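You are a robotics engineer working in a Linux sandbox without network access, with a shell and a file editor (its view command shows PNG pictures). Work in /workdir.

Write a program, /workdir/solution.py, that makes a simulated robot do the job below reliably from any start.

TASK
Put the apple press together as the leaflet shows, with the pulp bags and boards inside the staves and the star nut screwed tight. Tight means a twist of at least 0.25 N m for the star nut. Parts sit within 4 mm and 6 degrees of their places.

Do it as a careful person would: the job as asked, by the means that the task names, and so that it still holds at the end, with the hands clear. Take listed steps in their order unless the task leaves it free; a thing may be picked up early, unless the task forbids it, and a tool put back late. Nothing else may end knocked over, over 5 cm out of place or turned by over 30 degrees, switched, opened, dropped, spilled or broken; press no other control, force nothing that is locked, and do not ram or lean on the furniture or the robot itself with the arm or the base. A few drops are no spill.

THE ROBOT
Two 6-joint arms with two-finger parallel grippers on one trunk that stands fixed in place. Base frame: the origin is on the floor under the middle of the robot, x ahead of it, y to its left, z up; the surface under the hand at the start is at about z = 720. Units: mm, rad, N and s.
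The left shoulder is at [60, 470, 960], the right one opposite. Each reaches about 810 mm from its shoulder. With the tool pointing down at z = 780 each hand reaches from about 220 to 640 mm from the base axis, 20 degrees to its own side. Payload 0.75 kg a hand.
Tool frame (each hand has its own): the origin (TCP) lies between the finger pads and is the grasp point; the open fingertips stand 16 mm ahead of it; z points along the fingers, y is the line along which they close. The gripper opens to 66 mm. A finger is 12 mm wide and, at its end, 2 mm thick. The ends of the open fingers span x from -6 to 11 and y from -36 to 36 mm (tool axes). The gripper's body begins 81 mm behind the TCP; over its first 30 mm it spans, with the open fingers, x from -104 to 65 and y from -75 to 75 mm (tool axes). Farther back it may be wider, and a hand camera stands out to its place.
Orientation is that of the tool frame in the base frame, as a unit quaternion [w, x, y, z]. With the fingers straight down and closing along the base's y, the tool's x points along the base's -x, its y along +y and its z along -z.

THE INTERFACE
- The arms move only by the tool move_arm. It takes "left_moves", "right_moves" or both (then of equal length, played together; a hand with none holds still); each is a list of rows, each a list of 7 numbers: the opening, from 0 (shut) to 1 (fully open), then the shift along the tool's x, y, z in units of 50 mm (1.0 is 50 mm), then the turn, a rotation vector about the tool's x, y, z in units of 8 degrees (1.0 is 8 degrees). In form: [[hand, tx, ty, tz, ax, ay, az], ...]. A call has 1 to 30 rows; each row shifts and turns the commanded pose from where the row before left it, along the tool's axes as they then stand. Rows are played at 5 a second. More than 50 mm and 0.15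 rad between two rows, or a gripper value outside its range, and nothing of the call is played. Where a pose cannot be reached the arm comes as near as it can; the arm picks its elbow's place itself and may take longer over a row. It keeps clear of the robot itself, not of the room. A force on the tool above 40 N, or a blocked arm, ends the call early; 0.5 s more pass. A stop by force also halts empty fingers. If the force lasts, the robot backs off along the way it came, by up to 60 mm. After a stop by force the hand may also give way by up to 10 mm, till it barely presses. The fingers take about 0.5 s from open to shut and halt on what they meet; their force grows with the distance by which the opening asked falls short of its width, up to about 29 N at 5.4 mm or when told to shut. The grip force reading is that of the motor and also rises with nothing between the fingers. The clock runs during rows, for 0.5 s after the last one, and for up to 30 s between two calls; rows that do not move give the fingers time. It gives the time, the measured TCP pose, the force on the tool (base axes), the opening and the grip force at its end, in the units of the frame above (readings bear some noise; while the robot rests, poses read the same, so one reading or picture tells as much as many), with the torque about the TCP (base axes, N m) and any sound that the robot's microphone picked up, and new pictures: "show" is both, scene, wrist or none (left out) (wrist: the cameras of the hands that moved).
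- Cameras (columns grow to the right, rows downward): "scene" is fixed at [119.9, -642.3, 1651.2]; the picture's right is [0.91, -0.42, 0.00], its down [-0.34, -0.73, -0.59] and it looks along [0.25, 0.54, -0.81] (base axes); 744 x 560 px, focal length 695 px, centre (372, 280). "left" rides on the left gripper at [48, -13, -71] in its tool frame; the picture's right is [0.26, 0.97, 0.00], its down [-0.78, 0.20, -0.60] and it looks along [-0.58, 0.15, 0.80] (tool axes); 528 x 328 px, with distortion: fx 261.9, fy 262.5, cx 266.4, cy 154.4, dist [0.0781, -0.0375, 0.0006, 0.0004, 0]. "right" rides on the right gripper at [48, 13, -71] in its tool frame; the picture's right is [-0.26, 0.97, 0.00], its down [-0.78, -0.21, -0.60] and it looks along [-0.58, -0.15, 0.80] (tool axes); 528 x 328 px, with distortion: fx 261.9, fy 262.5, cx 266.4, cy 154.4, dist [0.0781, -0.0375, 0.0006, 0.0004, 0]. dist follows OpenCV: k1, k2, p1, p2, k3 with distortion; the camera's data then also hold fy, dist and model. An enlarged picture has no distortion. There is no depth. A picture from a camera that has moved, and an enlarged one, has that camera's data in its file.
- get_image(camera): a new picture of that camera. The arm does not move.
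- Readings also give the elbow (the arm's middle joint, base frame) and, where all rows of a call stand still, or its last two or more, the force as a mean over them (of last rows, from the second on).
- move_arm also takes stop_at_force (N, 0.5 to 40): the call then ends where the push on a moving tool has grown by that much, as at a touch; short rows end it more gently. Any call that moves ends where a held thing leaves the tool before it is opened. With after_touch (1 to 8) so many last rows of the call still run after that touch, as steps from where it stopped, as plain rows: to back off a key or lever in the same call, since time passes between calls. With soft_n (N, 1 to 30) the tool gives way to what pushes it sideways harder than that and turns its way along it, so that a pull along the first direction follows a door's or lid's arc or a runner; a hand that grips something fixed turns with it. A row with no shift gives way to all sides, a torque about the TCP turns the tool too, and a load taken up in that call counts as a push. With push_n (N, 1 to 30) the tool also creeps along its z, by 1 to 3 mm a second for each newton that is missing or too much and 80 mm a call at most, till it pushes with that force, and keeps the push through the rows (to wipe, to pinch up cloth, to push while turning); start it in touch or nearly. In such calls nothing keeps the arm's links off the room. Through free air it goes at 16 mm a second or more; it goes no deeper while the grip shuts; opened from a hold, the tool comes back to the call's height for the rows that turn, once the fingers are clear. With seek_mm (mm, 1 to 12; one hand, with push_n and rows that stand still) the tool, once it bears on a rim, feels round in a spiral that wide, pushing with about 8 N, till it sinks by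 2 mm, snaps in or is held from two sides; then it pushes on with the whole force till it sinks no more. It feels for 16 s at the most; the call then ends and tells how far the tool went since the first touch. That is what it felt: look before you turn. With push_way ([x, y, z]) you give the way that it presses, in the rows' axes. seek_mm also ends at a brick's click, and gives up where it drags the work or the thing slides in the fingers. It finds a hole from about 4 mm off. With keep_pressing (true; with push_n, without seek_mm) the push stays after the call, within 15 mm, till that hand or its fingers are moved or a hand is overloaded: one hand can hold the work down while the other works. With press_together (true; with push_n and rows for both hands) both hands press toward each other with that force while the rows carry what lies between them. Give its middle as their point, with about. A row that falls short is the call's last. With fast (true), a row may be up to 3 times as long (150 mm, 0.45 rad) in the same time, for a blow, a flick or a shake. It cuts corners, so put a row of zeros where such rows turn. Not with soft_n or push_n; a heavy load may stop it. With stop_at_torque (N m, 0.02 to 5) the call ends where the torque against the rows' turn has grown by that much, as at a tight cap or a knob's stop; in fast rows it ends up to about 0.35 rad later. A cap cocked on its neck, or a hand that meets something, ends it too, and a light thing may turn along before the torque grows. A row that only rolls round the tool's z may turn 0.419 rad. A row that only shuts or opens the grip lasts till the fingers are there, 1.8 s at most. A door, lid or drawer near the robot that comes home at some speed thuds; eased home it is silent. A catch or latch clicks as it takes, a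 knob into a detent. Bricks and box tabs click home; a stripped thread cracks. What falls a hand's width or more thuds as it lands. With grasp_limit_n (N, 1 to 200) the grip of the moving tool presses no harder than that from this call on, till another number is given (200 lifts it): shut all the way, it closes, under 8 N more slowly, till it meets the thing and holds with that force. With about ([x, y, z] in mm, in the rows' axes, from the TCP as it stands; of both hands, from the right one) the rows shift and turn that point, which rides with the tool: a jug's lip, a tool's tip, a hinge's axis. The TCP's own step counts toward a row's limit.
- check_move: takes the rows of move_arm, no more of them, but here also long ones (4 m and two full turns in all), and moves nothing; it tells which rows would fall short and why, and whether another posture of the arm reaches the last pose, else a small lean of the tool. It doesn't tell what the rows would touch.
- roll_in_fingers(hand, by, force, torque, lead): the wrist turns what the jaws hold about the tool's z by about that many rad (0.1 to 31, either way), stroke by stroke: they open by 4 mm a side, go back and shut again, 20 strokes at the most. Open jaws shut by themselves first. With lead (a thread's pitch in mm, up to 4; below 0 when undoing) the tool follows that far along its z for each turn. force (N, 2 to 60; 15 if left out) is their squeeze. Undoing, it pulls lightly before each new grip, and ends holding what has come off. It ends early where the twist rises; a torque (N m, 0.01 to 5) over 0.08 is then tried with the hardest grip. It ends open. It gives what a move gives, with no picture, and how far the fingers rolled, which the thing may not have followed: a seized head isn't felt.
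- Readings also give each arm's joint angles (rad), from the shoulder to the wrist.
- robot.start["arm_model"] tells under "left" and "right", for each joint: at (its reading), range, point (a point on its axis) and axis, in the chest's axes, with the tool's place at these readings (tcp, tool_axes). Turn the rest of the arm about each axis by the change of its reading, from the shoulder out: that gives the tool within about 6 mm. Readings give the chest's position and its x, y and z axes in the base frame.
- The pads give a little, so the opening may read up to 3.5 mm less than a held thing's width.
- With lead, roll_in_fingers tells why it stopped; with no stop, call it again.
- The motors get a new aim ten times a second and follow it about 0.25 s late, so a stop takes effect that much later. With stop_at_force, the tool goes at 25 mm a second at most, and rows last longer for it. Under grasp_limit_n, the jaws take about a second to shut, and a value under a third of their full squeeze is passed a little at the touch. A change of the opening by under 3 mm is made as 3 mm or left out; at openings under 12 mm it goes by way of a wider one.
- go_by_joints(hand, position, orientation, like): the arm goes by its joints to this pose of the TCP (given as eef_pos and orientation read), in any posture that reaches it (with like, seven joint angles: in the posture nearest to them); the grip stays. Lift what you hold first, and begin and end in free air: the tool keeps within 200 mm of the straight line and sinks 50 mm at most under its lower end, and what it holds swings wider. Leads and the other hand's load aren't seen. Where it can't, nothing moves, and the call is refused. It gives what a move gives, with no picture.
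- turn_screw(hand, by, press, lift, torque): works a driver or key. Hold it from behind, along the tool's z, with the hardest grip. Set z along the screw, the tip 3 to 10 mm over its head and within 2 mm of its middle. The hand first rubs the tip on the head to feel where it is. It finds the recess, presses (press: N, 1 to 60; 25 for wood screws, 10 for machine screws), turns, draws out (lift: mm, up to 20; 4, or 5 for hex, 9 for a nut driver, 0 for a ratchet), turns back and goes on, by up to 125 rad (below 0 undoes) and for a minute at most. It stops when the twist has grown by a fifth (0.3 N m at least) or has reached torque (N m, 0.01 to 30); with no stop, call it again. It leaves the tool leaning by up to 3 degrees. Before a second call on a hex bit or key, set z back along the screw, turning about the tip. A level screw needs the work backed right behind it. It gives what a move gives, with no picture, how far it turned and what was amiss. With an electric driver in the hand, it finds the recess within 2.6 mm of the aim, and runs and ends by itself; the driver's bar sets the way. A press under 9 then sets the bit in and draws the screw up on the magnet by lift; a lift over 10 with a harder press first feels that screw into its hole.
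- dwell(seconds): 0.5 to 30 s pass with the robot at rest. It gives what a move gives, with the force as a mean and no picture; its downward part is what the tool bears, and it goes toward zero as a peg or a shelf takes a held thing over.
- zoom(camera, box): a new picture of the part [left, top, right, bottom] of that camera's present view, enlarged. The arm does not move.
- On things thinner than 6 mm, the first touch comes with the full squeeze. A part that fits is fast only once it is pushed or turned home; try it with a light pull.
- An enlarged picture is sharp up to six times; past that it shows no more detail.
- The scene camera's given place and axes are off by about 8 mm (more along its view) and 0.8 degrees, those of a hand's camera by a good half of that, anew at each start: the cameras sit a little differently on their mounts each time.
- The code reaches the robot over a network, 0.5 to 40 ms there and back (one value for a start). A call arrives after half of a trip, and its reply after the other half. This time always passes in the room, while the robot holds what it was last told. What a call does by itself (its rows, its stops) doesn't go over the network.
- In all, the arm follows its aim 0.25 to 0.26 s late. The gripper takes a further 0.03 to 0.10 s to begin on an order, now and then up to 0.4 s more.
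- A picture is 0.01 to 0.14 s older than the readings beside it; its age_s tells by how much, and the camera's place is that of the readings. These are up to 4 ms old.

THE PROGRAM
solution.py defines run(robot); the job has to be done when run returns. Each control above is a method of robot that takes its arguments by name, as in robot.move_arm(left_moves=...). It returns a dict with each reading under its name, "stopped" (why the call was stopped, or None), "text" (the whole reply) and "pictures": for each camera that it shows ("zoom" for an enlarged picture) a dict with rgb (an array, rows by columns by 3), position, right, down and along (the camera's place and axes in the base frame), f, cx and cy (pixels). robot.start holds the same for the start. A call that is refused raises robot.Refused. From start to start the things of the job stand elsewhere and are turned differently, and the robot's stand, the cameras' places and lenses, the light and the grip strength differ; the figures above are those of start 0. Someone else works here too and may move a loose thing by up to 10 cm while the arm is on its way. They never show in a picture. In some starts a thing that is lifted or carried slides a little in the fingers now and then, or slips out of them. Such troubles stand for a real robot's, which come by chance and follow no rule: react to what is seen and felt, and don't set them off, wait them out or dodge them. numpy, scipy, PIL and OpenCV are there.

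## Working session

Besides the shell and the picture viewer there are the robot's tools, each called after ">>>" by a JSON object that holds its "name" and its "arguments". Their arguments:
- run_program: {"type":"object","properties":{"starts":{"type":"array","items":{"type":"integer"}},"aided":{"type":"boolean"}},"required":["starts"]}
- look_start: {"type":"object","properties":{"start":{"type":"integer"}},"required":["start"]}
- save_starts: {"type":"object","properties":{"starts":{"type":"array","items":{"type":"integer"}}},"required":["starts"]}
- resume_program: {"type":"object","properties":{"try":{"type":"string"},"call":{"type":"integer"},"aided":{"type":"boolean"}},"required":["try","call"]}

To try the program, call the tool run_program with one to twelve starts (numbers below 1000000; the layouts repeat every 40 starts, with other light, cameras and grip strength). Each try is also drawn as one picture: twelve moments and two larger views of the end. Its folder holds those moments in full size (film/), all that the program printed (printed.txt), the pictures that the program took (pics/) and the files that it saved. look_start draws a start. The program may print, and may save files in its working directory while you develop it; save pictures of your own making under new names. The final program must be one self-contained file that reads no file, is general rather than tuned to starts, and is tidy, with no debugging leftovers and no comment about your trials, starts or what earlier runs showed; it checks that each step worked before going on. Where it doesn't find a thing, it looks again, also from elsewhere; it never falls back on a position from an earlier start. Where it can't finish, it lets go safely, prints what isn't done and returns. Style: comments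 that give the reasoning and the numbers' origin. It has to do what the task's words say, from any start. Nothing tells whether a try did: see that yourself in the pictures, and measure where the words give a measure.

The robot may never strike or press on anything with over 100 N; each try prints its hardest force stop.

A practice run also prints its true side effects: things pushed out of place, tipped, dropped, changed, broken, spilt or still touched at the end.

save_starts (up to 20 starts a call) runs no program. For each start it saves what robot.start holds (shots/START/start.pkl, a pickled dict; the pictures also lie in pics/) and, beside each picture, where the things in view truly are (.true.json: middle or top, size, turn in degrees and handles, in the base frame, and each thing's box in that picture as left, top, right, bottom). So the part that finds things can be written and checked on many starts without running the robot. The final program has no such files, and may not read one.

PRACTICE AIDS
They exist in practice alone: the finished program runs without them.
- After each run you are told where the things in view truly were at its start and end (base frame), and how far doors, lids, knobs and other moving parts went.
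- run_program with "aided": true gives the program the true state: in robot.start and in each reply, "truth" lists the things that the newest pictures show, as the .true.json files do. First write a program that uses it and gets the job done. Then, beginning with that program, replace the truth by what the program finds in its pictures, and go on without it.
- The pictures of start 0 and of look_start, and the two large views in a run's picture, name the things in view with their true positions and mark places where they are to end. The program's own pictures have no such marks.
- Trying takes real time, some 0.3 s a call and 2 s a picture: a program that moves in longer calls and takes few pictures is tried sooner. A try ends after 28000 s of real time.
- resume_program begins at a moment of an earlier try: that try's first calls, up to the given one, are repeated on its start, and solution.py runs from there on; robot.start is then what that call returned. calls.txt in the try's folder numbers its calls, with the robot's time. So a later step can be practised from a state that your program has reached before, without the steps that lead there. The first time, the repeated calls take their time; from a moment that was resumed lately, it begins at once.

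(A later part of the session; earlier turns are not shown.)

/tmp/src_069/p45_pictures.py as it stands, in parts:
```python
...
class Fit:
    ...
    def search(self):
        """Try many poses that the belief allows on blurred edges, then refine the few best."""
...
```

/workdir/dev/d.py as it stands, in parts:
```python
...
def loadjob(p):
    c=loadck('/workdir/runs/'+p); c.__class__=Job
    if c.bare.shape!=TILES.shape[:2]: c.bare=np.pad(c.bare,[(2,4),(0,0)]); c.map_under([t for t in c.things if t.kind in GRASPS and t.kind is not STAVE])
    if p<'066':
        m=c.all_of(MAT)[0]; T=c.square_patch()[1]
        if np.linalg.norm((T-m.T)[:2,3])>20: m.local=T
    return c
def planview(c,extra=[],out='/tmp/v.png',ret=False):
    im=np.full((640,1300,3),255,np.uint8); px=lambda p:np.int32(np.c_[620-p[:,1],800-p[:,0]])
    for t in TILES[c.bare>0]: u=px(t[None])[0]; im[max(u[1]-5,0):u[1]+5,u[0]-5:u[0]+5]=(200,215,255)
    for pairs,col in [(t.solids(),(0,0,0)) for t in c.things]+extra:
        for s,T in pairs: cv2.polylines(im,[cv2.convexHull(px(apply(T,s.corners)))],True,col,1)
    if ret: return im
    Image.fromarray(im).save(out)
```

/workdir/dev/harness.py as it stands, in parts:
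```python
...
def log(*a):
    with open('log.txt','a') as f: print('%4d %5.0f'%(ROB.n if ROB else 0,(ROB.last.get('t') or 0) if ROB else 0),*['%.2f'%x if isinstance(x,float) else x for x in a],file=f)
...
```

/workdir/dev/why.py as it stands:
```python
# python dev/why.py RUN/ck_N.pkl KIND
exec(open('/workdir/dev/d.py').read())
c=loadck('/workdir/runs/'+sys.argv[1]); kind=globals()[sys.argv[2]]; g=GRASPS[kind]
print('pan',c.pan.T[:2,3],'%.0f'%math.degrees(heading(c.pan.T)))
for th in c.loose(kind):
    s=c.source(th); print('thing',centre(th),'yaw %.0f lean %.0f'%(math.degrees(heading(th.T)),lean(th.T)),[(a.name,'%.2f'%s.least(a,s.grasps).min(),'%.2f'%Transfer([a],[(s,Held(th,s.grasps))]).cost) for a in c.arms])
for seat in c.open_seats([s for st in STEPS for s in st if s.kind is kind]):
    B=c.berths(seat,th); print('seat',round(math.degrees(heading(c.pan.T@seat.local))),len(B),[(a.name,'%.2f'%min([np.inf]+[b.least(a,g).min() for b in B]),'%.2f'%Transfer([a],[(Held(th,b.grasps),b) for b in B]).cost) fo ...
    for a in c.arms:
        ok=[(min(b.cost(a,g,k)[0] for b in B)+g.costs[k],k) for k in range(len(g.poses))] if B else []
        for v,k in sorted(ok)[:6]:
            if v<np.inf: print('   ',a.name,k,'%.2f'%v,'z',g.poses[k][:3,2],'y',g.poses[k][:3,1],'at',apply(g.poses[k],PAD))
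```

View /workdir/runs/069_start29/film.png

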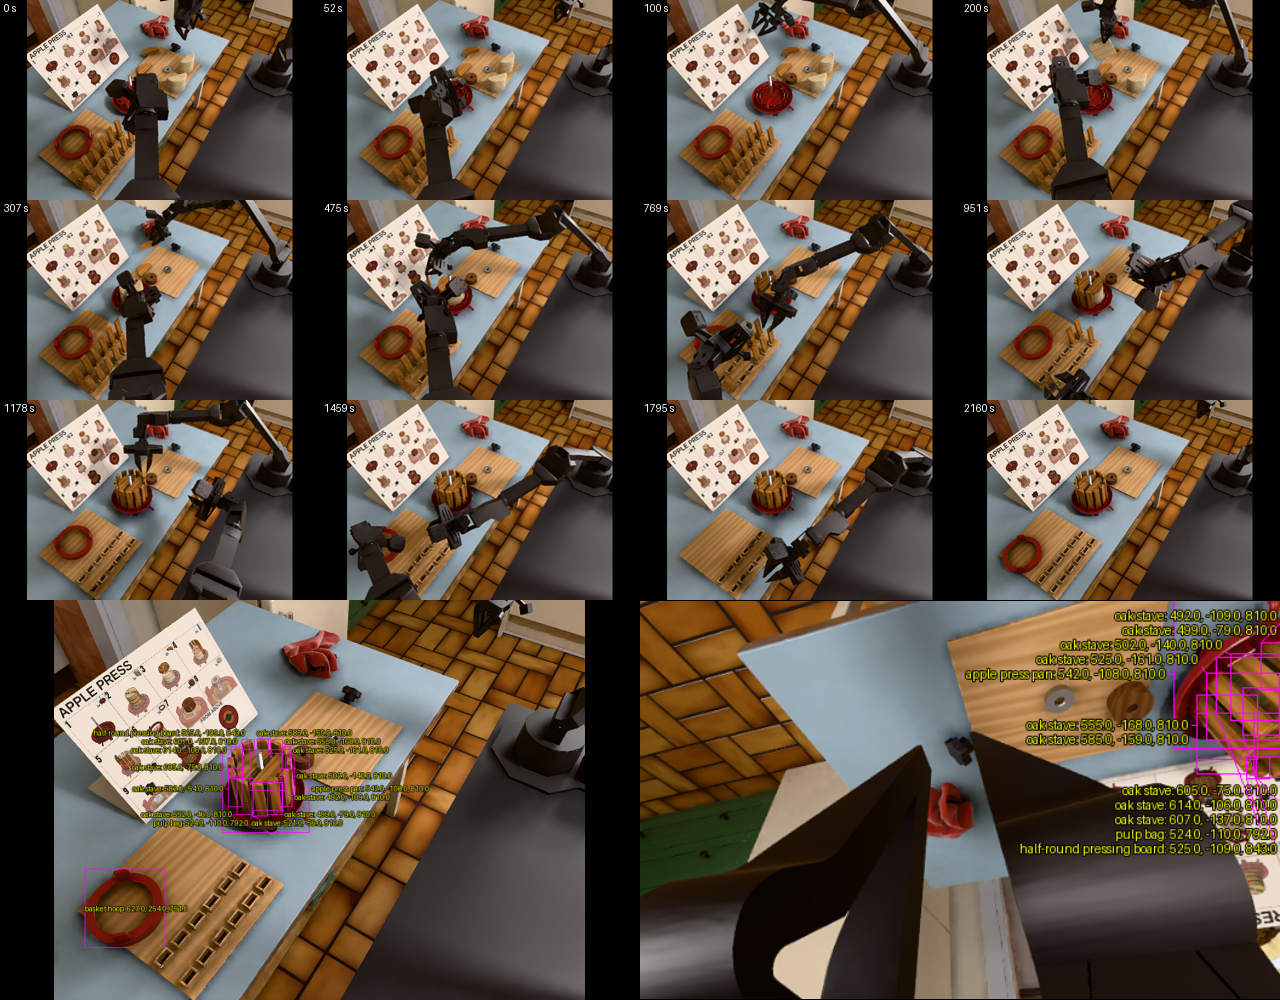

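```bash
cd /workdir && ls runs/069_start29 | grep ck_ | sort -t_ -k2 -n | tail -2; python dev/why.py 069_start29/ck_874.pkl HOOP; cat > /tmp/t1.py <<'E'
exec(open('/workdir/dev/d.py').read())
c=loadjob('069_start29/ck_874.pkl')
planview(c)
E
python /tmp/t1.py
```

```text
ck_844.pkl
ck_874.pkl
pan [ 558.63 -110.41] -89
thing [633.11 187.06 751.35] yaw 48 lean 0 [('left', '0.09', '0.09'), ('right', 'inf', 'inf')]
seat -89 1 [('left', 'inf', 'inf'), ('right', '0.04', '0.04')]
    right 24 0.04 z [ 0.    0.28 -0.96] y [1. 0. 0.] at [66.  0. 35.]
    right 25 0.04 z [ 0.    0.28 -0.96] y [-1. -0. -0.] at [66.  0. 35.]
    right 22 0.04 z [ 0.    0.14 -0.99] y [1. 0. 0.] at [66.  0. 35.]
    right 26 0.09 z [ 0.    0.41 -0.91] y [1. 0. 0.] at [66.  0. 35.]
    right 27 0.09 z [ 0.    0.41 -0.91] y [-1. -0. -0.] at [66.  0. 35.]
    right 23 0.10 z [ 0.    0.14 -0.99] y [-1. -0. -0.] at [66.  0. 35.]
```

View /tmp/v.png

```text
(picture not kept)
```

```bash
cd /workdir && cat src/p75_hands.py; cat dev/plansim.py
```

```text
# ---------------------------------------------------------------- handling

PRESS = 16.0        # mm by which a command may lead a thing that is held up; the soft arm then presses with 10 to 20 N


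class Lost(Exception):
    """A thing is not where it was thought to be, on the table or in the hand."""

    def __init__(self, thing):
        super().__init__(f"a {thing.kind.name} is not where it was")
        self.thing = thing


def misfit(thing, T):
    """How far (mm, degrees) a thing is from a pose, or from the nearest that its symmetry makes the same."""
    D = inv(T) @ thing.T
    period = GRASPS[thing.kind].period
    twist = 0 if thing.kind in (BLOCK, WASHER, NUT) else math.degrees(wrap(heading(D), period))
    off = thing.middle - apply(T, thing.kind.mesh.middle)
    off[2] = max(abs(off[2]) - 2.5, 0)      # what it rests on sets its height, which pictures tell to 2.5 mm
    return np.array([np.linalg.norm(off), math.hypot(lean(D), twist)])


def levelled(thing, T):
    """A thing's own place and heading at the height and level of the pose T, which pictures tell less well."""
    middle = thing.kind.mesh.middle
    R = rot(Z * heading(thing.T @ inv(T))) @ T[:3, :3]
    return pose((*thing.middle[:2], apply(T, middle)[2]), R) @ shift(*-middle)


def wound(T, nut, angle):
    """The pose T as it is carried along when a nut at the pose `nut` is turned clockwise down its thread."""
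    x, y = nut[:2, 3]
    return shift(x, y, -PITCH * angle / (2 * math.pi)) @ turn(Z, -angle) @ shift(-x, -y) @ T


class Hands(Planner):
    """Taking things up and putting them down, under the eyes of all three cameras."""

    # Looking.

    def sees(self, camera, thing):
        return self.in_sight(camera.T, camera, samples(thing), self.bodies(but=[thing]) + self.robot_solids())

    def pictures_of(self, thing):
        """New pictures from those cameras that have a thing in sight, each first corrected by the pan if it can be.

        One that has never been is left out: it may be so far off that it takes one thing's edges for another's.
        """
        pictures = []
        for camera in self.cameras:
            if self.sees(camera, thing) > 0.2:
                due = camera not in self.sighted or (thing is not self.pan
                                                     and apart(camera.T, self.sighted[camera])[0] > 10)
                if due and self.sees(camera, self.pan) > 0.2:
                    self.sight_pan(self.picture(camera, samples(self.pan)))
                if camera in self.sighted:
                    pictures.append(self.picture(camera, samples(thing), 14))
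        return pictures

    def look(self, thing, doubts, about=None, least=LIKE_ENOUGH - 0.05):
        """Fit a thing anew, allowing that it has moved by each of `doubts` in turn.  Returns whether it was seen.

        A wider doubt wins only by a clearly better fit, as it gives more room to a false one.
        """
        pictures = self.pictures_of(thing)
        if not pictures:
            return False
        before, best = self.belief.P.copy(), (least - 0.05, None, None)
        for doubt in doubts:
            thing.loosen(doubt, about)
            fit = self.fit(thing, pictures)
            if fit.likeness > best[0] + 0.05:
                best = fit.likeness, fit, self.belief.P
            self.belief.P = before.copy()
            if fit.likeness > 0.5 and fit.surprise < 4.5:
                break
        if best[1]:
            self.belief.P = best[2]
            best[1].accept()
        return bool(best[1])

    def look_in_hand(self, arm):
        """See how a thing sits in the fingers now: it can slide along the pads and turn between them."""
        thing = arm.load
        doubts = [spread((1, 0.2, 1), (0.3, 1.5, 0.3)), spread((4, 0.5, 4), (1.5, 6, 1.5)), spread((8, 1, 8), (4, 18, 4))]
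        if arm.dropped:
            raise Lost(thing)
        return self.look(thing, doubts, arm.tool @ shift(*PAD))

    def check_pan(self):
        """The pan stands free, so it may have been shifted with all that is in it."""
        shares = {camera: self.sees(camera, self.pan) for camera in self.sighted}
        if self.look(self.pan, [spread((mm, mm, 0), (0, 0, mm / 2)) for mm in (0.15, 3)]):
            self.sighted.update({camera: camera.T for camera in shares if shares[camera] > 0.2})
        elif max(shares.values()) > 0.5:
            raise Lost(self.pan)

    def watch(self, arm, points, postures, thing, anew=False):
        """Have the other hand's camera on these points of a thing, well clear of these postures of this arm.

        A held thing turns most easily about the line along which the fingers close, which shows best along that line.
        """
        other, closing = self.other(arm), arm.tool_at(postures[0])[:3, 1]
        avoid = Placed([s for q in postures for s in arm.with_load(q)])
        screens = arm.solids(postures[0])
        eye = other.camera.T
        if (not anew and np.linalg.norm(eye[:3, 3] - points.mean(0)) < 400 and abs(eye[:3, 2] @ closing) > 0.4
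                and Placed(other.solids()).gap(avoid, 40) >= 40
                and self.in_sight(eye, other.camera, points, self.bodies([thing]) + screens + other.solids()) > 0.7):
            return

        def cost(T, _):
            sameness = np.maximum(0, 1 - np.linalg.norm(T[:, :3, 3] - eye[:3, 3], axis=1) / 150)
            return -2.5 * np.abs(T[:, :3, 2] @ closing) + 5 * anew * sameness

        for share, far in ((0.85, 340), (0.6, 430), (0.35, 600)):
            q = self.viewpoint(other, points, (210, far), (10, 60), cost, share, [thing], avoid, screens)
            way = q is not None and self.route(other, other.q, q)
            if way:
                return other.follow(other.through(way))
        self.go(other, HOME)

    # Taking.

    def approach(self, arm, T):
        """Go to a tool pose, the other arm drawing back if it stands too near."""
        q, other = arm.joints_for(T), self.other(arm)
        if Placed(arm.with_load(q)).gap(Placed(other.solids()), 35) < 35:
            self.go(other, HOME)
        self.go(arm, q)

    def bring(self, arm, T, onward, point, within, tries):
        """Home in on the tool pose T till a point (tool axes) is so near its line towards the pose `onward`.

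        Returns how near it came.
        """
        way = unit(onward[:3, 3] - T[:3, 3])
        for k in range(tries + 1):
            miss = apply(arm.tool, point) - apply(T, point)
            aside = np.linalg.norm(np.cross(miss, way))
            if (aside < within * (1 + 0.25 * max(k - 3, 0)) and abs(miss @ way) < 2.5) or k == tries:
                return aside
            arm.home_in(T, onward)

    def hover(self, arm, T, opening, thing, leeway):
        """Go to a tool pose near a thing.  Returns whether that is still within `leeway` (mm, degrees) of its place."""
        if abs(arm.opening - opening) > 3:
            arm.set_opening(opening)
        arm.anchor()
        self.approach(arm, T)
        planned = thing.T
        if not (self.look_in_hand(thing.holder) if thing.holder else
                self.look(thing, [spread((1, 1, 0.3), (0.3, 0.3, 1)), spread((6, 6, 1), (1, 1, 8))])):
            raise Lost(thing)
        return (np.array(apart(thing.T, planned)) < leeway).all()

    def reach(self, transfer):
        """Bring the open fingers round a thing.  Returns False if it is no longer where the plan took it to be."""
        arm, thing = transfer.arm, transfer.source.thing
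        opening = min(transfer.width + 2 * transfer.source.room, FULL_OPENING)
        if not self.hover(arm, thing.T @ transfer.grasp @ shift(z=-BACK), opening, thing, (6, 8)):
            return False
        # The hand is put in line while its fingertips are still short of the thing, and once more round it.
        for short, within in ((26, 1.5), (0, 2.0)):
            tool = thing.T @ transfer.grasp
            arm.glide(tool @ shift(z=-short), speed=0.35)
            self.bring(arm, tool @ shift(z=-short), tool @ shift(z=10), PAD, within, 3)
        return True

    def take(self, transfer):
        arm, berth, thing = transfer.arm, transfer.source, transfer.source.thing
        if not self.reach(transfer):
            return False
        if not arm.pinch(transfer.width):
            self.let_go(arm, transfer.width + 2 * berth.room)
            raise Lost(thing)
        giver = thing.holder
        self.hold(arm, thing)
        if giver:
            giver.load = None
            self.let_go(giver, giver.gripped + 20)
        # Pinched askew, it may or may not turn square to the pads.
        askew = math.degrees(math.acos(np.abs(transfer.grasp[:3, 1]).max()))
        thing.loosen(spread(0, (0, 0, 0.6 * askew)), thing.T @ pose(apply(transfer.grasp, PAD)))
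        arm.glide(*[w @ arm.tool for w in berth.way], speed=0.35)
        return True

    def hold(self, arm, thing):
        """The pads centre the thing and turn it square to them; along them it may be anywhere near."""
        arm.load, arm.gripped = thing, arm.width
        thing.put(thing.T, spread(0, 0), arm)
        thing.loosen(spread((2, 1.2, 2), (1.5, 3, 2)), arm.tool @ shift(*PAD))

    # Putting down.

    def let_go(self, arm, opening):
        if arm.load:
            arm.load.put(arm.load.T, spread(1, 1))
        arm.load = None
        arm.set_opening(opening)
        arm.glide(arm.tool @ shift(z=-BACK), gain=0)

    def arrive(self, transfer):
        """Bring the held thing to just over the mouth of its berth.  Returns False if the plan no longer holds."""
        arm, berth, thing = transfer.arm, transfer.target, transfer.arm.load

        def tool(way):
            return way @ transfer.goal @ inv(thing.local)

        def steady():
            """Whether the thing is seen, and sits in the fingers much as the plan took it to."""
            if not self.look_in_hand(arm):
                self.watch(arm, points, postures, thing, anew=True)
                if not self.look_in_hand(arm):
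                    raise Lost(thing)
            return (np.array(apart(inv(thing.local), transfer.grasp)) < (4, 4)).all()

        low, high = berth.way[0], berth.way[-1]
        postures = [arm.joints_for(tool(w)) for w in berth.way + [shift(z=60) @ high]]
        postures += self.sweep(arm, tool(np.eye(4)), transfer.goal, berth.stroke)
        points = np.r_[samples(thing, low @ transfer.goal), samples(thing, high @ transfer.goal)]
        self.watch(arm, points, postures, thing)
        self.check_pan()
        if (np.array(apart(self.pan.T, berth.landmark)) > (5, 4)).any():
            return False
        if berth.seat:
            transfer.goal = self.pan.T @ inv(berth.landmark) @ transfer.goal
        self.approach(arm, tool(high))
        if not steady():
            return False
        arm.glide(*[tool(w) for w in berth.way[::-1]], speed=0.35, gain=0.4)
        within = berth.seat.within if berth.seat else 3
        if steady() and self.bring(arm, tool(low), tool(np.eye(4)), thing.local[:3, 3], within, 6) < within + 1.2:
            return True
        arm.glide(*[w @ inv(low) @ arm.tool for w in berth.way[1:]], speed=0.35, gain=0)
        return False

    def sink(self, arm, goal, height):
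        """Push the held thing down, by its command, till it would be so high over the pose `goal` or is held up."""
        while True:
            left = arm.load.T[2, 3] - goal[2, 3] - height
            step = min(left, PRESS - arm.lead)
            if step > 1:
                arm.nudge(*[-Z * s for s in np.linspace(0, step, math.ceil(step / 3) + 1)[1:]])
            if step <= 1 or step == left:
                return arm.load.T[2, 3] - goal[2, 3]

    def enter(self, arm, goal, mouth):
        """Get the held thing through the mouth of its seat.  Returns whether it went in.

        Where it catches, the soft arm presses it on the rim with some 7 N while a small circle finds the opening.
        """
        height = self.sink(arm, goal, max(mouth - 11, 0))
        for radius in (2.5, 3.5):
            if height > mouth - 5.5:
                arm.nudge(*[radius * (rot(Z * rad(a)) @ X) for a in range(0, 361, 45)], np.zeros(3))
                height = arm.load.T[2, 3] - goal[2, 3]
        return height <= mouth - 5.5

    def sweep(self, arm, T, nut, angle):
        """Postures all through a stroke from the tool pose T, and drawn back from those."""
        return [arm.joints_for(wound(T, nut, a) @ shift(z=z))
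                for a in np.arange(0, angle + 0.01, rad(30)) for z in (0, -BACK)]

    def wind(self, arm, T, nut, angle, pace=7, **options):
        """Take the tool from pose T round a nut at that pose, at so many degrees a row."""
        poses = [wound(T, nut, angle * share) for share in eased(abs(angle) / rad(pace))]
        arm.follow(list(arm.joints_for(np.array(poses))), **options)

    def deliver(self, transfer, leeway):
        """Put the held thing down within `leeway` (mm, degrees) of its berth.  Returns False if it is still held."""
        if not self.arrive(transfer):
            return False
        arm, berth, thing, goal = transfer.arm, transfer.target, transfer.arm.load, transfer.goal
        mouth = berth.seat.mouth if berth.seat else 0
        if not mouth or self.enter(arm, goal, mouth):
            # Pressed hard, the arm would give way sideways and drag the thing along.
            if self.sink(arm, goal, -1.0) > 2.5 and mouth:
                self.sink(arm, goal, -2.0)
            if berth.stroke:
                self.wind(arm, shift(z=-2) @ goal @ inv(thing.local), goal, berth.stroke, gain=0)
            if self.look_in_hand(arm) and (misfit(thing, goal) < leeway).all():
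                self.let_go(arm, arm.gripped + 1 + 2 * berth.room)
                return True
        rise = shift(z=goal[2, 3] - thing.T[2, 3])
        arm.glide(*[w @ rise @ arm.tool for w in berth.way], speed=0.3, gain=0)
        return False
# planner only: python dev/plansim.py CK [dx dy dyaw] ; counts the stops for each seat
exec(open('/workdir/dev/d.py').read())
def sim(ck,dx=0,dy=0,da=0,kinds=None):
    c=loadjob(ck); t0=time.time(); out=[]
    if dx or dy or da:
        c.pan.local=shift(dx,dy)@c.pan.local@turn(Z,rad(da)); l=c.all_of(LEAFLET)[0]; l.local=shift(dx,dy)@l.local
    parked=[0]; pk=c.park
    def park(*a): parked[0]+=1; return pk(*a)
    c.park=park
    for kind in dict.fromkeys(st[0].kind for st in STEPS):
        c.later=c.order(kind); r=[]
        for seat in list(c.later):
            del c.later[seat]; things=c.loose(kind); n=0; hs=''; p0=parked[0]
            if kinds and kind not in kinds: things[0].seat=seat; things[0].put(c.pan.T@seat.local,spread(1,1),c.pan); continue
            try:
                while n<5:
                    t=c.plan(seat,things,DETOUR*3**min(n,3)); th=t.source.thing; things=[th]
                    for a in c.arms: a.load=None
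                    th.put(t.goal,spread(1,1))
                    if not t.target.way:
                        a=t.arm; q=a.joints_for(t.goal@t.grasp); a.arrive(q-a.bend(q)); a.arrive(q-a.bend(a.reading)); a.width=t.width-1; a.load=th; th.put(a.tool@inv(t.grasp),spread(1,1),a); hs+=' H(%.0f,%.0f,%.0f;%.1f)'%(*th.middle,t.cost)
                    if t.target.seat: break
                    n+=1
                r.append('%d%s'%(n,'P'*(parked[0]-p0))+hs+('(%.0f)'%t.cost if t.cost>4 else ''))
            except Stuck: r.append('X'); th=things[0]
            th.put(c.pan.T@seat.local,spread(1,1),c.pan); th.seat=seat
        if r: out.append(kind.name[:3]+' '+' '.join(r))
    print(ck,(dx,dy,da),c.pan.T[:2,3].round(),'%.0f'%math.degrees(heading(c.pan.T)),'|',' | '.join(out),'| %.0fs'%(time.time()-t0),flush=True)
if __name__=='__main__' and len(sys.argv)>1: sim(sys.argv[1],*[float(a) for a in sys.argv[2:5]],kinds=[globals()[k] for k in sys.argv[5:]])
```

```bash
cd /workdir && python - <<'E'
import glob,re,collections
import numpy as np
D=collections.defaultdict(list)
for f in sorted(glob.glob('runs/0[56]*_start*/log.txt')):
    L=open(f).read().split('\n'); first=True; prev=None
    for l in L:
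        if 'CHECKPOINT' in l: first=False
        m=re.search(r'fit \d+ (\w+) (ll|rr|lr|rl) like ([\d.]+) score ([\d.]+) col ([\d.]+)',l)
        if m and m[2] in('ll','rr'): D[m[1],first].append((float(m[3]),float(m[4]),f[5:-8]))
for k,v in sorted(D.items()):
    a=np.array([x[:2] for x in v]); print(k,len(v),'like',np.percentile(a[:,0],[0,2,5,10,50]).round(2),'score',np.percentile(a[:,1],[0,2,5,10,50]).round(2),sorted(v)[:7])
E
sed -n '/^class Fit/,$p' src/p45_pictures.py
```

```text
('bag', False) 13 like [0.49 0.51 0.53 0.56 0.6 ] score [0.69 0.69 0.7  0.7  0.75] [(0.49, 0.76, '066_start3'), (0.56, 0.69, '066_start3'), (0.57, 0.7, '066_start3'), (0.58, 0.7, '066_start7'), (0.6, 0.71, '066_start7'), (0.6, 0.76, '066_start15'), (0.6, 0.77, '066_start3')]
('bag', True) 84 like [0.37 0.44 0.46 0.55 0.62] score [0.71 0.71 0.72 0.73 0.77] [(0.37, 0.76, '069_start23'), (0.43, 0.77, '069_start26'), (0.45, 0.71, '066_start3'), (0.45, 0.72, '066_start3'), (0.46, 0.71, '066_start3'), (0.47, 0.72, '066_start3'), (0.49, 0.77, '069_start26')]
('block', False) 4 like [0.46 0.46 0.46 0.46 0.62] score [0.79 0.79 0.79 0.79 0.8 ] [(0.46, 0.79, '066_start15'), (0.47, 0.8, '066_start15'), (0.76, 0.81, '069_start20'), (0.76, 0.81, '069_start20')]
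('block', True) 40 like [0.51 0.51 0.6  0.67 0.72] score [0.76 0.77 0.77 0.78 0.81] [(0.51, 0.83, '066_start3'), (0.51, 0.83, '066_start3'), (0.61, 0.83, '069_start28'), (0.62, 0.83, '069_start28'), (0.68, 0.76, '069_start21'), (0.68, 0.77, '069_start21'), (0.68, 0.8, '066_start18')]
('board', False) 14 like [0.4  0.43 0.48 0.53 0.75] score [0.59 0.64 0.71 0.77 0.84] [(0.4, 0.59, '066_start7'), (0.53, 0.78, '066_start7'), (0.54, 0.8, '066_start12'), (0.57, 0.85, '066_start1'), (0.65, 0.84, '066_start1'), (0.67, 0.77, '066_start12'), (0.75, 0.84, '066_start1')]
('board', True) 79 like [0.28 0.3  0.36 0.5  0.7 ] score [0.53 0.6  0.64 0.77 0.82] [(0.28, 0.6, '069_start25'), (0.3, 0.53, '069_start22'), (0.3, 0.64, '069_start21'), (0.32, 0.64, '069_start21'), (0.36, 0.64, '069_start22'), (0.38, 0.59, '069_start25'), (0.49, 0.78, '066_start15')]
('hoop', False) 2 like [0.69 0.69 0.69 0.69 0.69] score [0.81 0.81 0.81 0.81 0.81] [(0.69, 0.81, '066_start15'), (0.69, 0.81, '066_start15')]
('hoop', True) 39 like [0.71 0.71 0.74 0.75 0.77] score [0.79 0.79 0.8  0.81 0.82] [(0.71, 0.79, '069_start20'), (0.71, 0.79, '069_start20'), (0.74, 0.8, '069_start26'), (0.74, 0.81, '069_start25'), (0.75, 0.8, '069_start26'), (0.75, 0.81, '066_start3'), (0.75, 0.81, '069_start23')]
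('nut', False) 2 like [0.79 0.79 0.79 0.79 0.79] score [0.83 0.83 0.83 0.83 0.83] [(0.79, 0.83, '066_start7'), (0.79, 0.83, '066_start7')]
('nut', True) 40 like [0.6  0.6  0.61 0.62 0.74] score [0.73 0.74 0.74 0.79 0.84] [(0.6, 0.84, '069_start28'), (0.6, 0.85, '069_start28'), (0.61, 0.73, '066_start7'), (0.62, 0.74, '066_start7'), (0.62, 0.79, '066_start15'), (0.62, 0.8, '069_start20'), (0.63, 0.8, '069_start20')]
('pan', False) 2 like [0.02 0.03 0.05 0.08 0.34] score [0.27 0.28 0.3  0.32 0.52] [(0.02, 0.27, '066_start6'), (0.66, 0.77, '066_start6')]
('washer', True) 40 like [0.55 0.57 0.57 0.57 0.63] score [0.68 0.68 0.69 0.69 0.71] [(0.55, 0.69, '069_start27'), (0.57, 0.69, '069_start25'), (0.57, 0.69, '069_start25'), (0.57, 0.7, '069_start22'), (0.57, 0.7, '069_start27'), (0.58, 0.69, '066_start15'), (0.58, 0.69, '069_start29')]
class Fit:
    """A thing's pose fitted to the edges in some pictures.  Nothing is believed until accept()."""

    def __init__(self, thing, pictures, others, seed=0):
        self.thing, self.pictures, self.others = thing, pictures, others
        self.mesh, self.start, belief = thing.kind.mesh, thing.T, thing.belief
        back = adjoint(inv(self.start))
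        n = 7 * len(pictures)
        # Seven quantities for each picture: the thing's error as seen from that camera, and the lens's.
        vague = np.r_[spread(thing.kind.vague, thing.kind.vague / 2), 1e-4]
        self.A, self.noise = np.zeros((n, len(belief.P))), np.diag(np.tile(vague ** 2, len(pictures)))
        for k, picture in enumerate(pictures):
            rows = slice(7 * k, 7 * k + 6)
            self.A[rows] = back @ thing.twist()
            if picture.frozen is None:
                self.A[rows] -= back @ picture.camera.twist()
                self.A[7 * k + 6, picture.camera.block.stop - 1] = 1
            else:
                B = adjoint(inv(self.start) @ picture.T)
                self.noise[rows, rows] += B @ np.diag(FROZEN_DOUBT ** 2) @ B.T
        self.prior = self.A @ belief.P @ self.A.T + self.noise
        self.root = np.linalg.cholesky(self.prior + 1e-12 * np.eye(n))
        self.random = np.random.default_rng(seed)
        self.score = self.amount = self.colour = self.surprise = 0.0
        self.delta, self.H, self.b = np.zeros(n), np.zeros((n, n)), np.zeros(n)
        self.search()

    def outlines(self, delta):
        """Each picture's outline of the thing, were its errors these."""
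        out = []
        for picture, d in zip(self.pictures, delta.reshape(-1, 7)):
            outline = Outline(picture, self.mesh, moved(self.start, d), self.others + picture.robot_solids)
            outline.uv = outline.uv + outline.motion[..., 6] * d[6]
            out.append(outline)
        return out

    def search(self):
        """Try many poses that the belief allows on blurred edges, then refine the few best."""
        outlines = self.outlines(self.delta)
        if sum(o.weights.sum() for o in outlines) < 8:
            return
        swing = max(np.sqrt(np.square(o.across @ self.root[7 * k:7 * k + 7]).sum(1).mean())
                    for k, o in enumerate(outlines) if len(o.uv))
        starts = [np.zeros(len(self.delta))]
        if swing > 1.5:
            starts = self.likely_poses(outlines, swing)
        best = max((self.refine(self.root @ z) for z in starts), key=lambda r: r[0])
        _, self.delta, self.H, self.b, self.score, self.colour, self.amount = best
        self.surprise = np.linalg.norm(np.linalg.solve(self.root, self.delta))

    def likely_poses(self, outlines, swing):
        blur = 2 if swing < 7 else 4 if swing < 20 else 7
        slopes = np.concatenate([o.across @ self.root[7 * k:7 * k + 7] for k, o in enumerate(outlines)])
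        strength, axes = np.linalg.eigh(slopes.T @ slopes / len(slopes))
        strength, axes = np.sqrt(strength[strength > 0.1]), axes[:, strength > 0.1]     # px for one deviation

        def merit(w, blur):
            total = 0
            for k, (picture, o) in enumerate(zip(self.pictures, outlines)):
                some = slice(None, None, len(o.uv) // 160 + 1)
                motion = (o.motion[some] @ self.root[7 * k:7 * k + 7] @ axes).astype(np.float32)
                shifts = np.swapaxes(motion @ w.T.astype(np.float32), 1, 2)
                uv, within = (a[some, None].astype(np.float32) + shifts for a in (o.uv, o.within))
                found = (picture.edges_at(uv, direction_bins(o.normals[some])[:, None], blur)
                         + 0.3 * picture.colour_at(within, self.thing.kind.colour))
                total = total + o.weights[some] @ found * some.step
            return total / sum(o.weights.sum() for o in outlines) - 0.004 * np.square(w).sum(1)

        def distinct(w, value, count, px):
            kept = []
            for i in np.argsort(-value)[:300]:
                if len(kept) < count and all(np.linalg.norm((w[i] - k) * strength) > px for k in kept):
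                    kept.append(w[i])
            return np.array(kept)

        w = self.random.normal(size=(3000, len(strength))) * np.linspace(0, 2.5, 3000)[:, None] ** 0.5
        w = distinct(w, merit(w, blur), 8, 1.5 * blur)
        for step, blur in ((1.0 * blur, blur), (0.6 * blur, blur), (0.6 * blur, min(blur, 4)), (1.5, 2), (0.8, 2)):
            tries = w[:, None] + self.random.normal(size=(len(w), 60, w.shape[1])) * np.minimum(
                step / strength / 1.5, 0.7) * np.linspace(0, 1.5, 60)[:, None]
            value = merit(tries.reshape(-1, w.shape[1]), blur).reshape(len(w), 60)
            w, value = tries[np.arange(len(w)), value.argmax(1)], value.max(1)
        good = value > value.max() - 0.1
        return list(distinct(w[good], value[good], 3, 2.5) @ axes.T)

    def refine(self, delta):
        """Pull the outline onto the nearest edges, with a narrowing sense of what is near."""
        n = len(delta)
        for widths in ((3.0, 2.4, 2.0, 1.6), (1.6, 1.2, 1.0, 0.9, 0.9)):
            outlines, base = self.outlines(delta), delta
            found = [p.edges_across(o.uv, o.normals, math.ceil(2.5 * widths[0])) if len(o.uv) else None
                     for p, o in zip(self.pictures, outlines)]
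            for width in widths:
                H, b, matched = np.zeros((n, n)), np.zeros(n), 0.0
                for k, (o, edges) in enumerate(zip(outlines, found)):
                    if edges is not None:
                        rows = slice(7 * k, 7 * k + 7)
                        miss = edges[0] - (o.across @ (delta - base)[rows])[:, None]
                        chance = edges[1] * np.exp(-0.5 * (miss / (1.3 * width)) ** 2)
                        total = chance.sum(1) + 1e-9
                        weight = o.weights * total / (total + 0.15)
                        matched += weight.sum()
                        # Neighbouring points err alike, so each counts as a fifth.
                        weighted = o.across.T * (0.2 * weight / width ** 2)
                        H[rows, rows] = weighted @ o.across
                        b[rows] = weighted @ ((chance * miss).sum(1) / total + o.across @ delta[rows])
                delta = self.prior @ np.linalg.solve(np.eye(n) + H @ self.prior, b)
        amount = sum(o.weights.sum() for o in outlines)
        score = matched / max(amount, 8)
        colour = sum(o.weights @ p.colour_at(o.within, self.thing.kind.colour)
                     for p, o in zip(self.pictures, outlines)) / max(amount, 8)
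        unlikely = np.square(np.linalg.solve(self.root, delta)).sum()
        return score + 0.4 * colour - 0.003 * unlikely, delta, H, b, score, colour, amount

    @cached_property
    def likeness(self):
        """How surely (0 to 1) this is the thing: it has its colour, and clear edges in every direction.

        Wood grain or a board's rim can stand in for the edges of one direction, so the weaker ones count.
        """
        support, amounts = [0.0], [6.0]
        for p, o in zip(self.pictures, self.outlines(self.delta)):
            bins = direction_bins(o.normals)
            clear = np.minimum(p.edges_at(o.uv, bins, 1) / 0.6, 1)
            for k in range(BINS):
                amounts.append(o.weights[bins == k].sum() + 1e-9)
                support.append(o.weights[bins == k] @ clear[bins == k] / amounts[-1])
        order = np.argsort(support)
        share = np.diff(np.minimum(np.cumsum(np.array(amounts)[order]) / sum(amounts), 0.55), prepend=0) / 0.55
        return share @ np.array(support)[order] * min(1.0, 0.4 + 1.5 * self.colour) - 0.001 * self.surprise ** 2

    @property
    def T(self):
        """The pose that accept() would lead to."""
        P = self.thing.belief.P
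        gain = P[self.thing.block] @ self.A.T @ np.linalg.inv(np.eye(len(self.b)) + self.H @ self.prior)
        return moved(self.start, gain @ self.b)

    def accept(self):
        self.thing.belief.learn(self.A, self.noise, self.H, self.b)
```

```bash
cd /workdir && for s in 20 23 24 26 27 28 29; do echo "== $s"; grep -E "False|LOST|Lost|Interrupted|confirm|Trying|shove|Stuck|SHOVE|find_again|dropped" runs/069_start$s/log.txt | cut -c1-150 | head -24; done
```

```text
== 20
  94     0 confirm ['hoop', 'bag', 'bag', 'block', 'nut', 'washer', 'board', 'board'] false: []
 216     0 arrive False off [-0.84 23.58 26.88] [-0.18  0.07 -7.16] grasp off 2.4 mm 6.8 deg
 216     0 deliver False off [-0.84 23.58 26.88] [-0.18  0.07 -7.16]
 307   388 deliver False off [27.21 -4.39 55.62] [-1.98 -2.06  0.22]
 697     0 LOST block [ 308.8  -153.17  743.13] 
 701     0 confirm ['block'] false: ['block']
 713     0 confirm ['block'] false: []
== 23
 100     0 confirm ['hoop', 'bag', 'bag', 'block', 'nut', 'washer', 'board', 'board'] false: ['board']
 104     0 confirm ['board'] false: []
 210     0 arrive False off [-2.13 23.06 26.6 ] [ 0.33 -0.21  8.12] grasp off 5.9 mm 7.7 deg
 210     0 deliver False off [-2.13 23.06 26.6 ] [ 0.33 -0.21  8.12]
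 405     0 arrive False off [21.64 -1.51 55.93] [-0.69 -0.65  0.11] grasp off 4.5 mm 0.8 deg
 405     0 deliver False off [21.64 -1.51 55.93] [-0.69 -0.65  0.11]
== 24
  99     0 confirm ['hoop', 'bag', 'bag', 'block', 'nut', 'washer', 'board', 'board'] false: ['board']
 103     0 confirm ['board'] false: []
 222     0 arrive False off [ 0.29 22.64 26.11] [ 0.63 -0.36 -4.3 ] grasp off 2.4 mm 4.6 deg
 222     0 deliver False off [ 0.29 22.64 26.11] [ 0.63 -0.36 -4.3 ]
== 26
  98     0 confirm ['hoop', 'bag', 'bag', 'block', 'nut', 'washer', 'board', 'board'] false: []
 180     0 arrive False off [-1.73 22.27 28.61] [ 0.92 -0.78  5.1 ] grasp off 2.5 mm 4.9 deg
 180     0 deliver False off [-1.73 22.27 28.61] [ 0.92 -0.78  5.1 ]
== 27
  93     0 confirm ['hoop', 'bag', 'bag', 'block', 'nut', 'washer', 'board', 'board'] false: []
 144     0 arrive False off [-3.09 23.07 40.34] [ 0.21  1.15 -4.32] grasp off 0.6 mm 4.8 deg
 144     0 deliver False off [-3.09 23.07 40.34] [ 0.21  1.15 -4.32]
 222     0 arrive False off [ 2.49 24.27 25.09] [-0.79 -0.62  8.2 ] grasp off 2.9 mm 8.1 deg
 222     0 deliver False off [ 2.49 24.27 25.09] [-0.79 -0.62  8.2 ]
 440   577 enter False off [ -4.77 -11.71  20.28] [-2.05  0.83 -0.35] F [-1.8 -2.1 15.3]
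 441   580 deliver False off [-28.89 -13.    57.88] [-2.29  1.11 -0.16]
 448     0 arrive False off [-21.96   6.35  54.32] [ 4.42 -0.56  0.24] grasp off 3.1 mm 4.3 deg
 448     0 deliver False off [-21.96   6.35  54.32] [ 4.42 -0.56  0.24]
 774     0 arrive False off [-1.06  0.9  24.28] [-1.23  1.23 -0.13] grasp off 4.3 mm 1.4 deg
 774     0 deliver False off [-1.06  0.9  24.28] [-1.23  1.23 -0.13]
== 28
  96     0 confirm ['hoop', 'bag', 'bag', 'block', 'nut', 'washer', 'board', 'board'] false: []
 190     0 arrive False off [25.84  5.62 24.5 ] [-0.28  0.03  5.92] grasp off 2.0 mm 5.8 deg
 190     0 deliver False off [25.84  5.62 24.5 ] [-0.28  0.03  5.92]
 632   848 arrive False off [22.95  2.14 62.29] [-0.11 -0.25  0.32] grasp off 2.4 mm 1.5 deg
 632   848 deliver False off [22.95  2.14 62.29] [-0.11 -0.25  0.32]
 670     0 arrive False off [21.15 -1.23 52.53] [ 0.07  0.53 -0.8 ] grasp off 4.2 mm 0.9 deg
 670     0 deliver False off [21.15 -1.23 52.53] [ 0.07  0.53 -0.8 ]
 738   981 deliver False off [-18.89  -0.35  54.85] [-0.38 -0.08  0.77]
 865  1134 deliver False off [-0.89  0.1  53.52] [-14.4   -1.37   0.75]
== 29
  97     0 confirm ['hoop', 'bag', 'bag', 'block', 'nut', 'washer', 'board', 'board'] false: []
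 135   231 deliver False off [ 5.66 28.19 39.84] [-0.51  1.41 -0.33]
 142     0 arrive False off [-7.26 21.99 45.96] [-2.34  5.14  1.42] grasp off 1.4 mm 5.9 deg
 142     0 deliver False off [-7.26 21.99 45.96] [-2.34  5.14  1.42]
 229   321 deliver False off [ 0.   22.06 26.64] [ 0.27 -0.18  0.28]
 590   806 arrive False off [-20.44 -12.69  57.42] [-4.61  0.16 -0.4 ] grasp off 2.7 mm 4.3 deg
 590   806 deliver False off [-20.44 -12.69  57.42] [-4.61  0.16 -0.4 ]
 598     0 arrive False off [-22.51   5.34  56.36] [ 3.52 -0.13  1.13] grasp off 0.6 mm 4.0 deg
 598     0 deliver False off [-22.51   5.34  56.36] [ 3.52 -0.13  1.13]
 824  1121 arrive False off [-20.28  -0.48  56.02] [ 0.16 -0.16 -0.12] grasp off 0.6 mm 0.6 deg
 824  1121 deliver False off [-20.28  -0.48  56.02] [ 0.16 -0.16 -0.12]
1244  1830 arrive False off [ 1.33 -1.47 35.87] [ 0.04  0.07 -0.18] grasp off 4.2 mm 1.0 deg
1244  1830 deliver False off [ 1.33 -1.47 35.87] [ 0.04  0.07 -0.18]
1272  1892 arrive False off [ 0.28  0.41 33.04] [ 0.09 -0.3  -0.26] grasp off 4.2 mm 0.4 deg
1272  1892 deliver False off [ 0.28  0.41 33.04] [ 0.09 -0.3  -0.26]
    raise Stuck(f"a {seat.kind.name} would not go into its place")
<run_path>.Stuck: a hoop would not go into its place
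```

```bash
cd /workdir && cat dev/lg.sh; dev/lg.sh 069_start27 425 470 all | cut -c1-170; echo; dev/lg.sh 069_start20 296 312 all | cut -c1-170;  echo; dev/lg.sh 069_start28 728 742 all | cut -c1-170; echo; dev/lg.sh 069_start28 850 885 all | cut -c1-170
```

```text
#!/bin/bash
# dev/lg.sh RUN FROM TO [all]
awk -v a=$2 -v b=$3 '$1+0>=a && $1+0<=b && $1 ~ /^[0-9]+$/' /workdir/runs/$1/log.txt | { if [ -z "$4" ]; then grep -vE "  fit|bring|sink|CHECKP"; else cat; fi; } | sed -E 's/ +/ /g; s/\[ /[/g; s/^ ([0-9]+) [0-9]+ /\1 /' | cut -c1-190
426 fit 152 pan s like 0.74 score 0.79 col 0.86 n 947 surp 0.6 moved [-0.03 -0.01 -0. ] [0. 0. -0.]
430 fit 153 stave sr like 0.81 score 0.84 col 1.00 n 138 surp 2.4 moved [-1.42 1.02 -0.65] [0.05 -0.54 -0.53]
433 fit 154 stave sr like 0.72 score 0.83 col 1.00 n 138 surp 0.8 moved [-0.28 -1.21 -0.22] [-0.69 0.12 0.01]
436 bring (tool axes) [4.14 1.84 -0.37] -> [-0.8 0.03 -0.3 ] 3
436 arrive True off [0.03 -0.52 23.68] [-0.26 -0.11 0.03] grasp off 1.5 mm 0.8 deg
438 sink 7.50 off [-4.12 -10.04 20.98] [-2.11 0.32 -0.83] F [-2.8 -2.7 16.4]
440 enter False off [-4.77 -11.71 20.28] [-2.05 0.83 -0.35] F [-1.8 -2.1 15.3]
441 deliver False off [-28.89 -13. 57.88] [-2.29 1.11 -0.16]
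441 plan stave0 right held -> stave0 [432.3 -91.66 749.93] cost 0.36 tilt 32 w 9.70 way [21.76 -3.32 55. ]
444 fit 155 pan sl like 0.71 score 0.79 col 0.90 n 1243 surp 1.4 moved [0. -0.04 -0. ] [0. -0. -0.01]
448 fit 156 stave slr like 0.80 score 0.82 col 1.00 n 270 surp 4.1 moved [-1.55 -5.77 -0.11] [-4.1 1.12 0.46]
448 arrive False off [-21.96 6.35 54.32] [4.42 -0.56 0.24] grasp off 3.1 mm 4.3 deg
448 deliver False off [-21.96 6.35 54.32] [4.42 -0.56 0.24]
448 plan stave0 right held -> stave0 [432.27 -91.75 749.93] cost 0.44 tilt 37 w 9.70 way [21.76 -3.32 55. ]
451 fit 157 pan sl like 0.70 score 0.79 col 0.91 n 1228 surp 1.3 moved [0. 0.02 -0. ] [0. -0. -0.01]
455 fit 158 stave slr like 0.75 score 0.82 col 1.00 n 250 surp 1.7 moved [0.42 0.28 0.7 ] [-0.03 -0.16 0.03]
459 fit 159 stave slr like 0.67 score 0.80 col 0.99 n 181 surp 1.7 moved [0.24 -0.45 -0.3 ] [-0.33 -0.08 0.13]
459 bring (tool axes) [0.46 -0.37 0.18] -> [0.46 -0.37 0.18] 0
459 arrive True off [-0.36 0.26 22.58] [0.27 0.06 0.02] grasp off 0.8 mm 0.5 deg
460 sink 7.50 off [0.15 0.77 6.49] [0.28 0.08 0.1 ] F [0.7 -1.9 2.3]
460 enter True off [0.15 0.77 6.49] [0.28 0.08 0.1 ] F [0.7 -1.9 2.3]
461 sink -1.00 off [-1.3 -0.43 0.47] [0.07 0.32 0.03] F [1. -1.7 5.2]
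463 fit 160 stave lr like 0.60 score 0.76 col 0.97 n 108 surp 2.8 moved [0.12 -0.57 -0.38] [-0.53 -0.04 0.14]
465 deliver True off [-0.8 0.3 -0.47] [0.65 0.37 0.24]
467 fit 161 stave lr like 0.64 score 0.77 col 0.98 n 135 surp 0.9 moved [-0.65 0.4 0.09] [0.24 0.1 0.03]
467 FILLED stave0 misfit 0.5 mm 0.3 deg
467 CHECKPOINT stave0
467 plan stave11 right [293.43 78.52 788.97] -> stave11 [419.64 -120.72 749.92] cost 0.65 tilt 8 w 10.00 way [17.2 -13.76 54.99]

298 fit 125 pan r like 0.63 score 0.79 col 0.72 n 294 surp 1.9 moved [-0. -0.03 0. ] [-0. -0. -0.01]
299 fit 126 stave slr like 0.61 score 0.78 col 0.96 n 176 surp 1.7 moved [0.77 0.3 -0.59] [0.13 -0.46 0.02]
301 bring (tool axes) [0.02 1.41 0.83] -> [-0.6 -0.63 0.18] 2
301 arrive True off [-0.63 -0.43 22.53] [-0.17 0.1 0.08] grasp off 1.4 mm 0.9 deg
302 sink 7.50 off [-0.72 -0.95 7.23] [-0.22 0.05 0.19] F [0.2 1. 1.8]
302 enter True off [-0.72 -0.95 7.23] [-0.22 0.05 0.19] F [0.2 1. 1.8]
303 sink -1.00 off [0.35 -0.17 0.06] [-0.07 0.03 0.09] F [0. 0.9 3.7]
305 fit 127 pan r like 0.63 score 0.80 col 0.77 n 262 surp 0.8 moved [0. -0. 0.] [0. -0. -0.]
306 fit 128 stave lr like 0.41 score 0.74 col 0.90 n 82 surp 2.8 moved [0.6 0.13 -0.18] [0.06 -0.3 -0.39]
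306 fit 129 stave lr like 0.46 score 0.75 col 0.90 n 79 surp 2.1 moved [2.2 -5.08 0.06] [-2.42 -1.07 0.08]
306 fit 130 stave lr like 0.31 score 0.73 col 0.91 n 76 surp 1.3 moved [3.36 -8.86 0.88] [-4.01 -1.61 -0.57]
307 deliver False off [27.21 -4.39 55.62] [-1.98 -2.06 0.22]
307 plan stave2 right held -> stave2 [437.09 -27.31 750.31] cost 0.50 tilt 34 w 10.00 way [-1.3 -23.68 55.02]
311 fit 131 pan slr like 0.64 score 0.77 col 0.77 n 1728 surp 1.8 moved [0.03 0.01 -0. ] [0. -0. -0.02]

730 fit 224 stave lr like 0.68 score 0.83 col 0.93 n 209 surp 1.8 moved [-1.2 -0.7 0.76] [0.03 -0.5 -0.16]
733 fit 225 stave lr like 0.65 score 0.78 col 0.98 n 132 surp 1.6 moved [-0.19 -0.01 -0.26] [-0.05 0.11 -0.05]
733 bring (tool axes) [-0.56 -0.4 -0.71] -> [-0.56 -0.4 -0.71] 0
733 arrive True off [-0.4 -0.35 23.83] [-0.05 -0.13 0.31] grasp off 3.6 mm 0.6 deg
736 sink 7.50 off [4.72 -8.44 17.1 ] [-1.86 -0.83 0.91] F [3.1 1.8 16.5]
737 enter True off [0.38 -0.97 -0.73] [-0.35 -0.01 0.56] F [-4. -3.6 3. ]
737 sink -1.00 off [0.38 -0.97 -0.73] [-0.35 -0.01 0.56] F [-4. -3.6 3. ]
738 deliver False off [-18.89 -0.35 54.85] [-0.38 -0.08 0.77]
738 plan stave6 right held -> stave6 [489.55 -41.89 750.1 ] cost 0.37 tilt 16 w 9.80 way [3.47 -21.84 54.95]
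741 fit 226 pan sl like 0.62 score 0.80 col 0.69 n 648 surp 2.1 moved [0.01 -0.03 0.01] [0. -0. -0.03]

851 fit 245 washer lr like 0.62 score 0.73 col 0.81 n 157 surp 0.8 moved [-0.14 -0.32 -1.23] [-0.06 0.47 0.25]
854 fit 246 washer lr like 0.59 score 0.73 col 0.76 n 157 surp 2.2 moved [0.4 0.29 -0.39] [0.06 -0.12 -0.06]
859 bring (tool axes) [-3.75 0.11 -0.02] -> [-1.06 0.47 -1.55] 5
859 arrive True off [-0.48 0.34 26.84] [0.24 -0.08 -0.06] grasp off 2.4 mm 0.5 deg
862 sink 9.50 off [-0.28 3.58 14.79] [1.33 -0.27 0.36] F [-0.3 -1.6 13.8]
862 enter True off [-0.28 3.58 14.79] [1.33 -0.27 0.36] F [-0.3 -1.6 13.8]
862 sink -1.00 off [-0.28 3.58 14.79] [1.33 -0.27 0.36] F [-0.3 -1.6 13.8]
862 sink -2.00 off [-0.28 3.58 14.79] [1.33 -0.27 0.36] F [-0.3 -1.6 13.8]
864 fit 247 washer lr like 0.19 score 0.52 col 0.81 n 158 surp 3.7 moved [0.15 0.22 1.78] [-2.76 3.32 0.11]
864 fit 248 washer lr like 0.56 score 0.75 col 0.83 n 156 surp 3.3 moved [-2.1 -1.98 1.25] [-11. 11.61 -0.01]
865 deliver False off [-0.89 0.1 53.52] [-14.4 -1.37 0.75]
865 plan washer0 right held -> washer0 [479.82 17.79 879.74] cost 1.58 tilt 40 w 41.10 way [0.01 -0.11 52.5 ]
867 fit 249 pan sl like 0.64 score 0.79 col 0.90 n 957 surp 2.2 moved [0.06 0.11 -0. ] [0. -0. 0.02]
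870 fit 250 washer lr like 0.56 score 0.74 col 0.62 n 156 surp 1.2 moved [-0.05 -0.21 0.09] [-0.36 0.02 -0.02]
873 fit 251 washer lr like 0.61 score 0.74 col 0.58 n 160 surp 1.1 moved [0. 0.19 -0.14] [0.06 0.01 0.03]
878 bring (tool axes) [-1.9 0.2 -0.05] -> [0.58 -0.6 0.24] 5
878 arrive True off [0.59 -0.29 24.43] [-0.02 -0.17 0.19] grasp off 0.2 mm 0.4 deg
879 sink 9.50 off [-0.9 -1.19 9.29] [-0.02 0.03 0.21] F [3.1 1.7 0.3]
879 enter True off [-0.9 -1.19 9.29] [-0.02 0.03 0.21] F [3.1 1.7 0.3]
880 sink -1.00 off [-0.59 -0.2 1.33] [0.16 -0.08 0.42] F [1. 0.7 1. ]
882 fit 252 washer lr like 0.53 score 0.74 col 0.51 n 133 surp 1.1 moved [-0.01 -0.07 0.09] [-0.07 0.02 0.14]
884 deliver True off [-0.71 -0.06 1.79] [0.12 -0.08 0.58]
```

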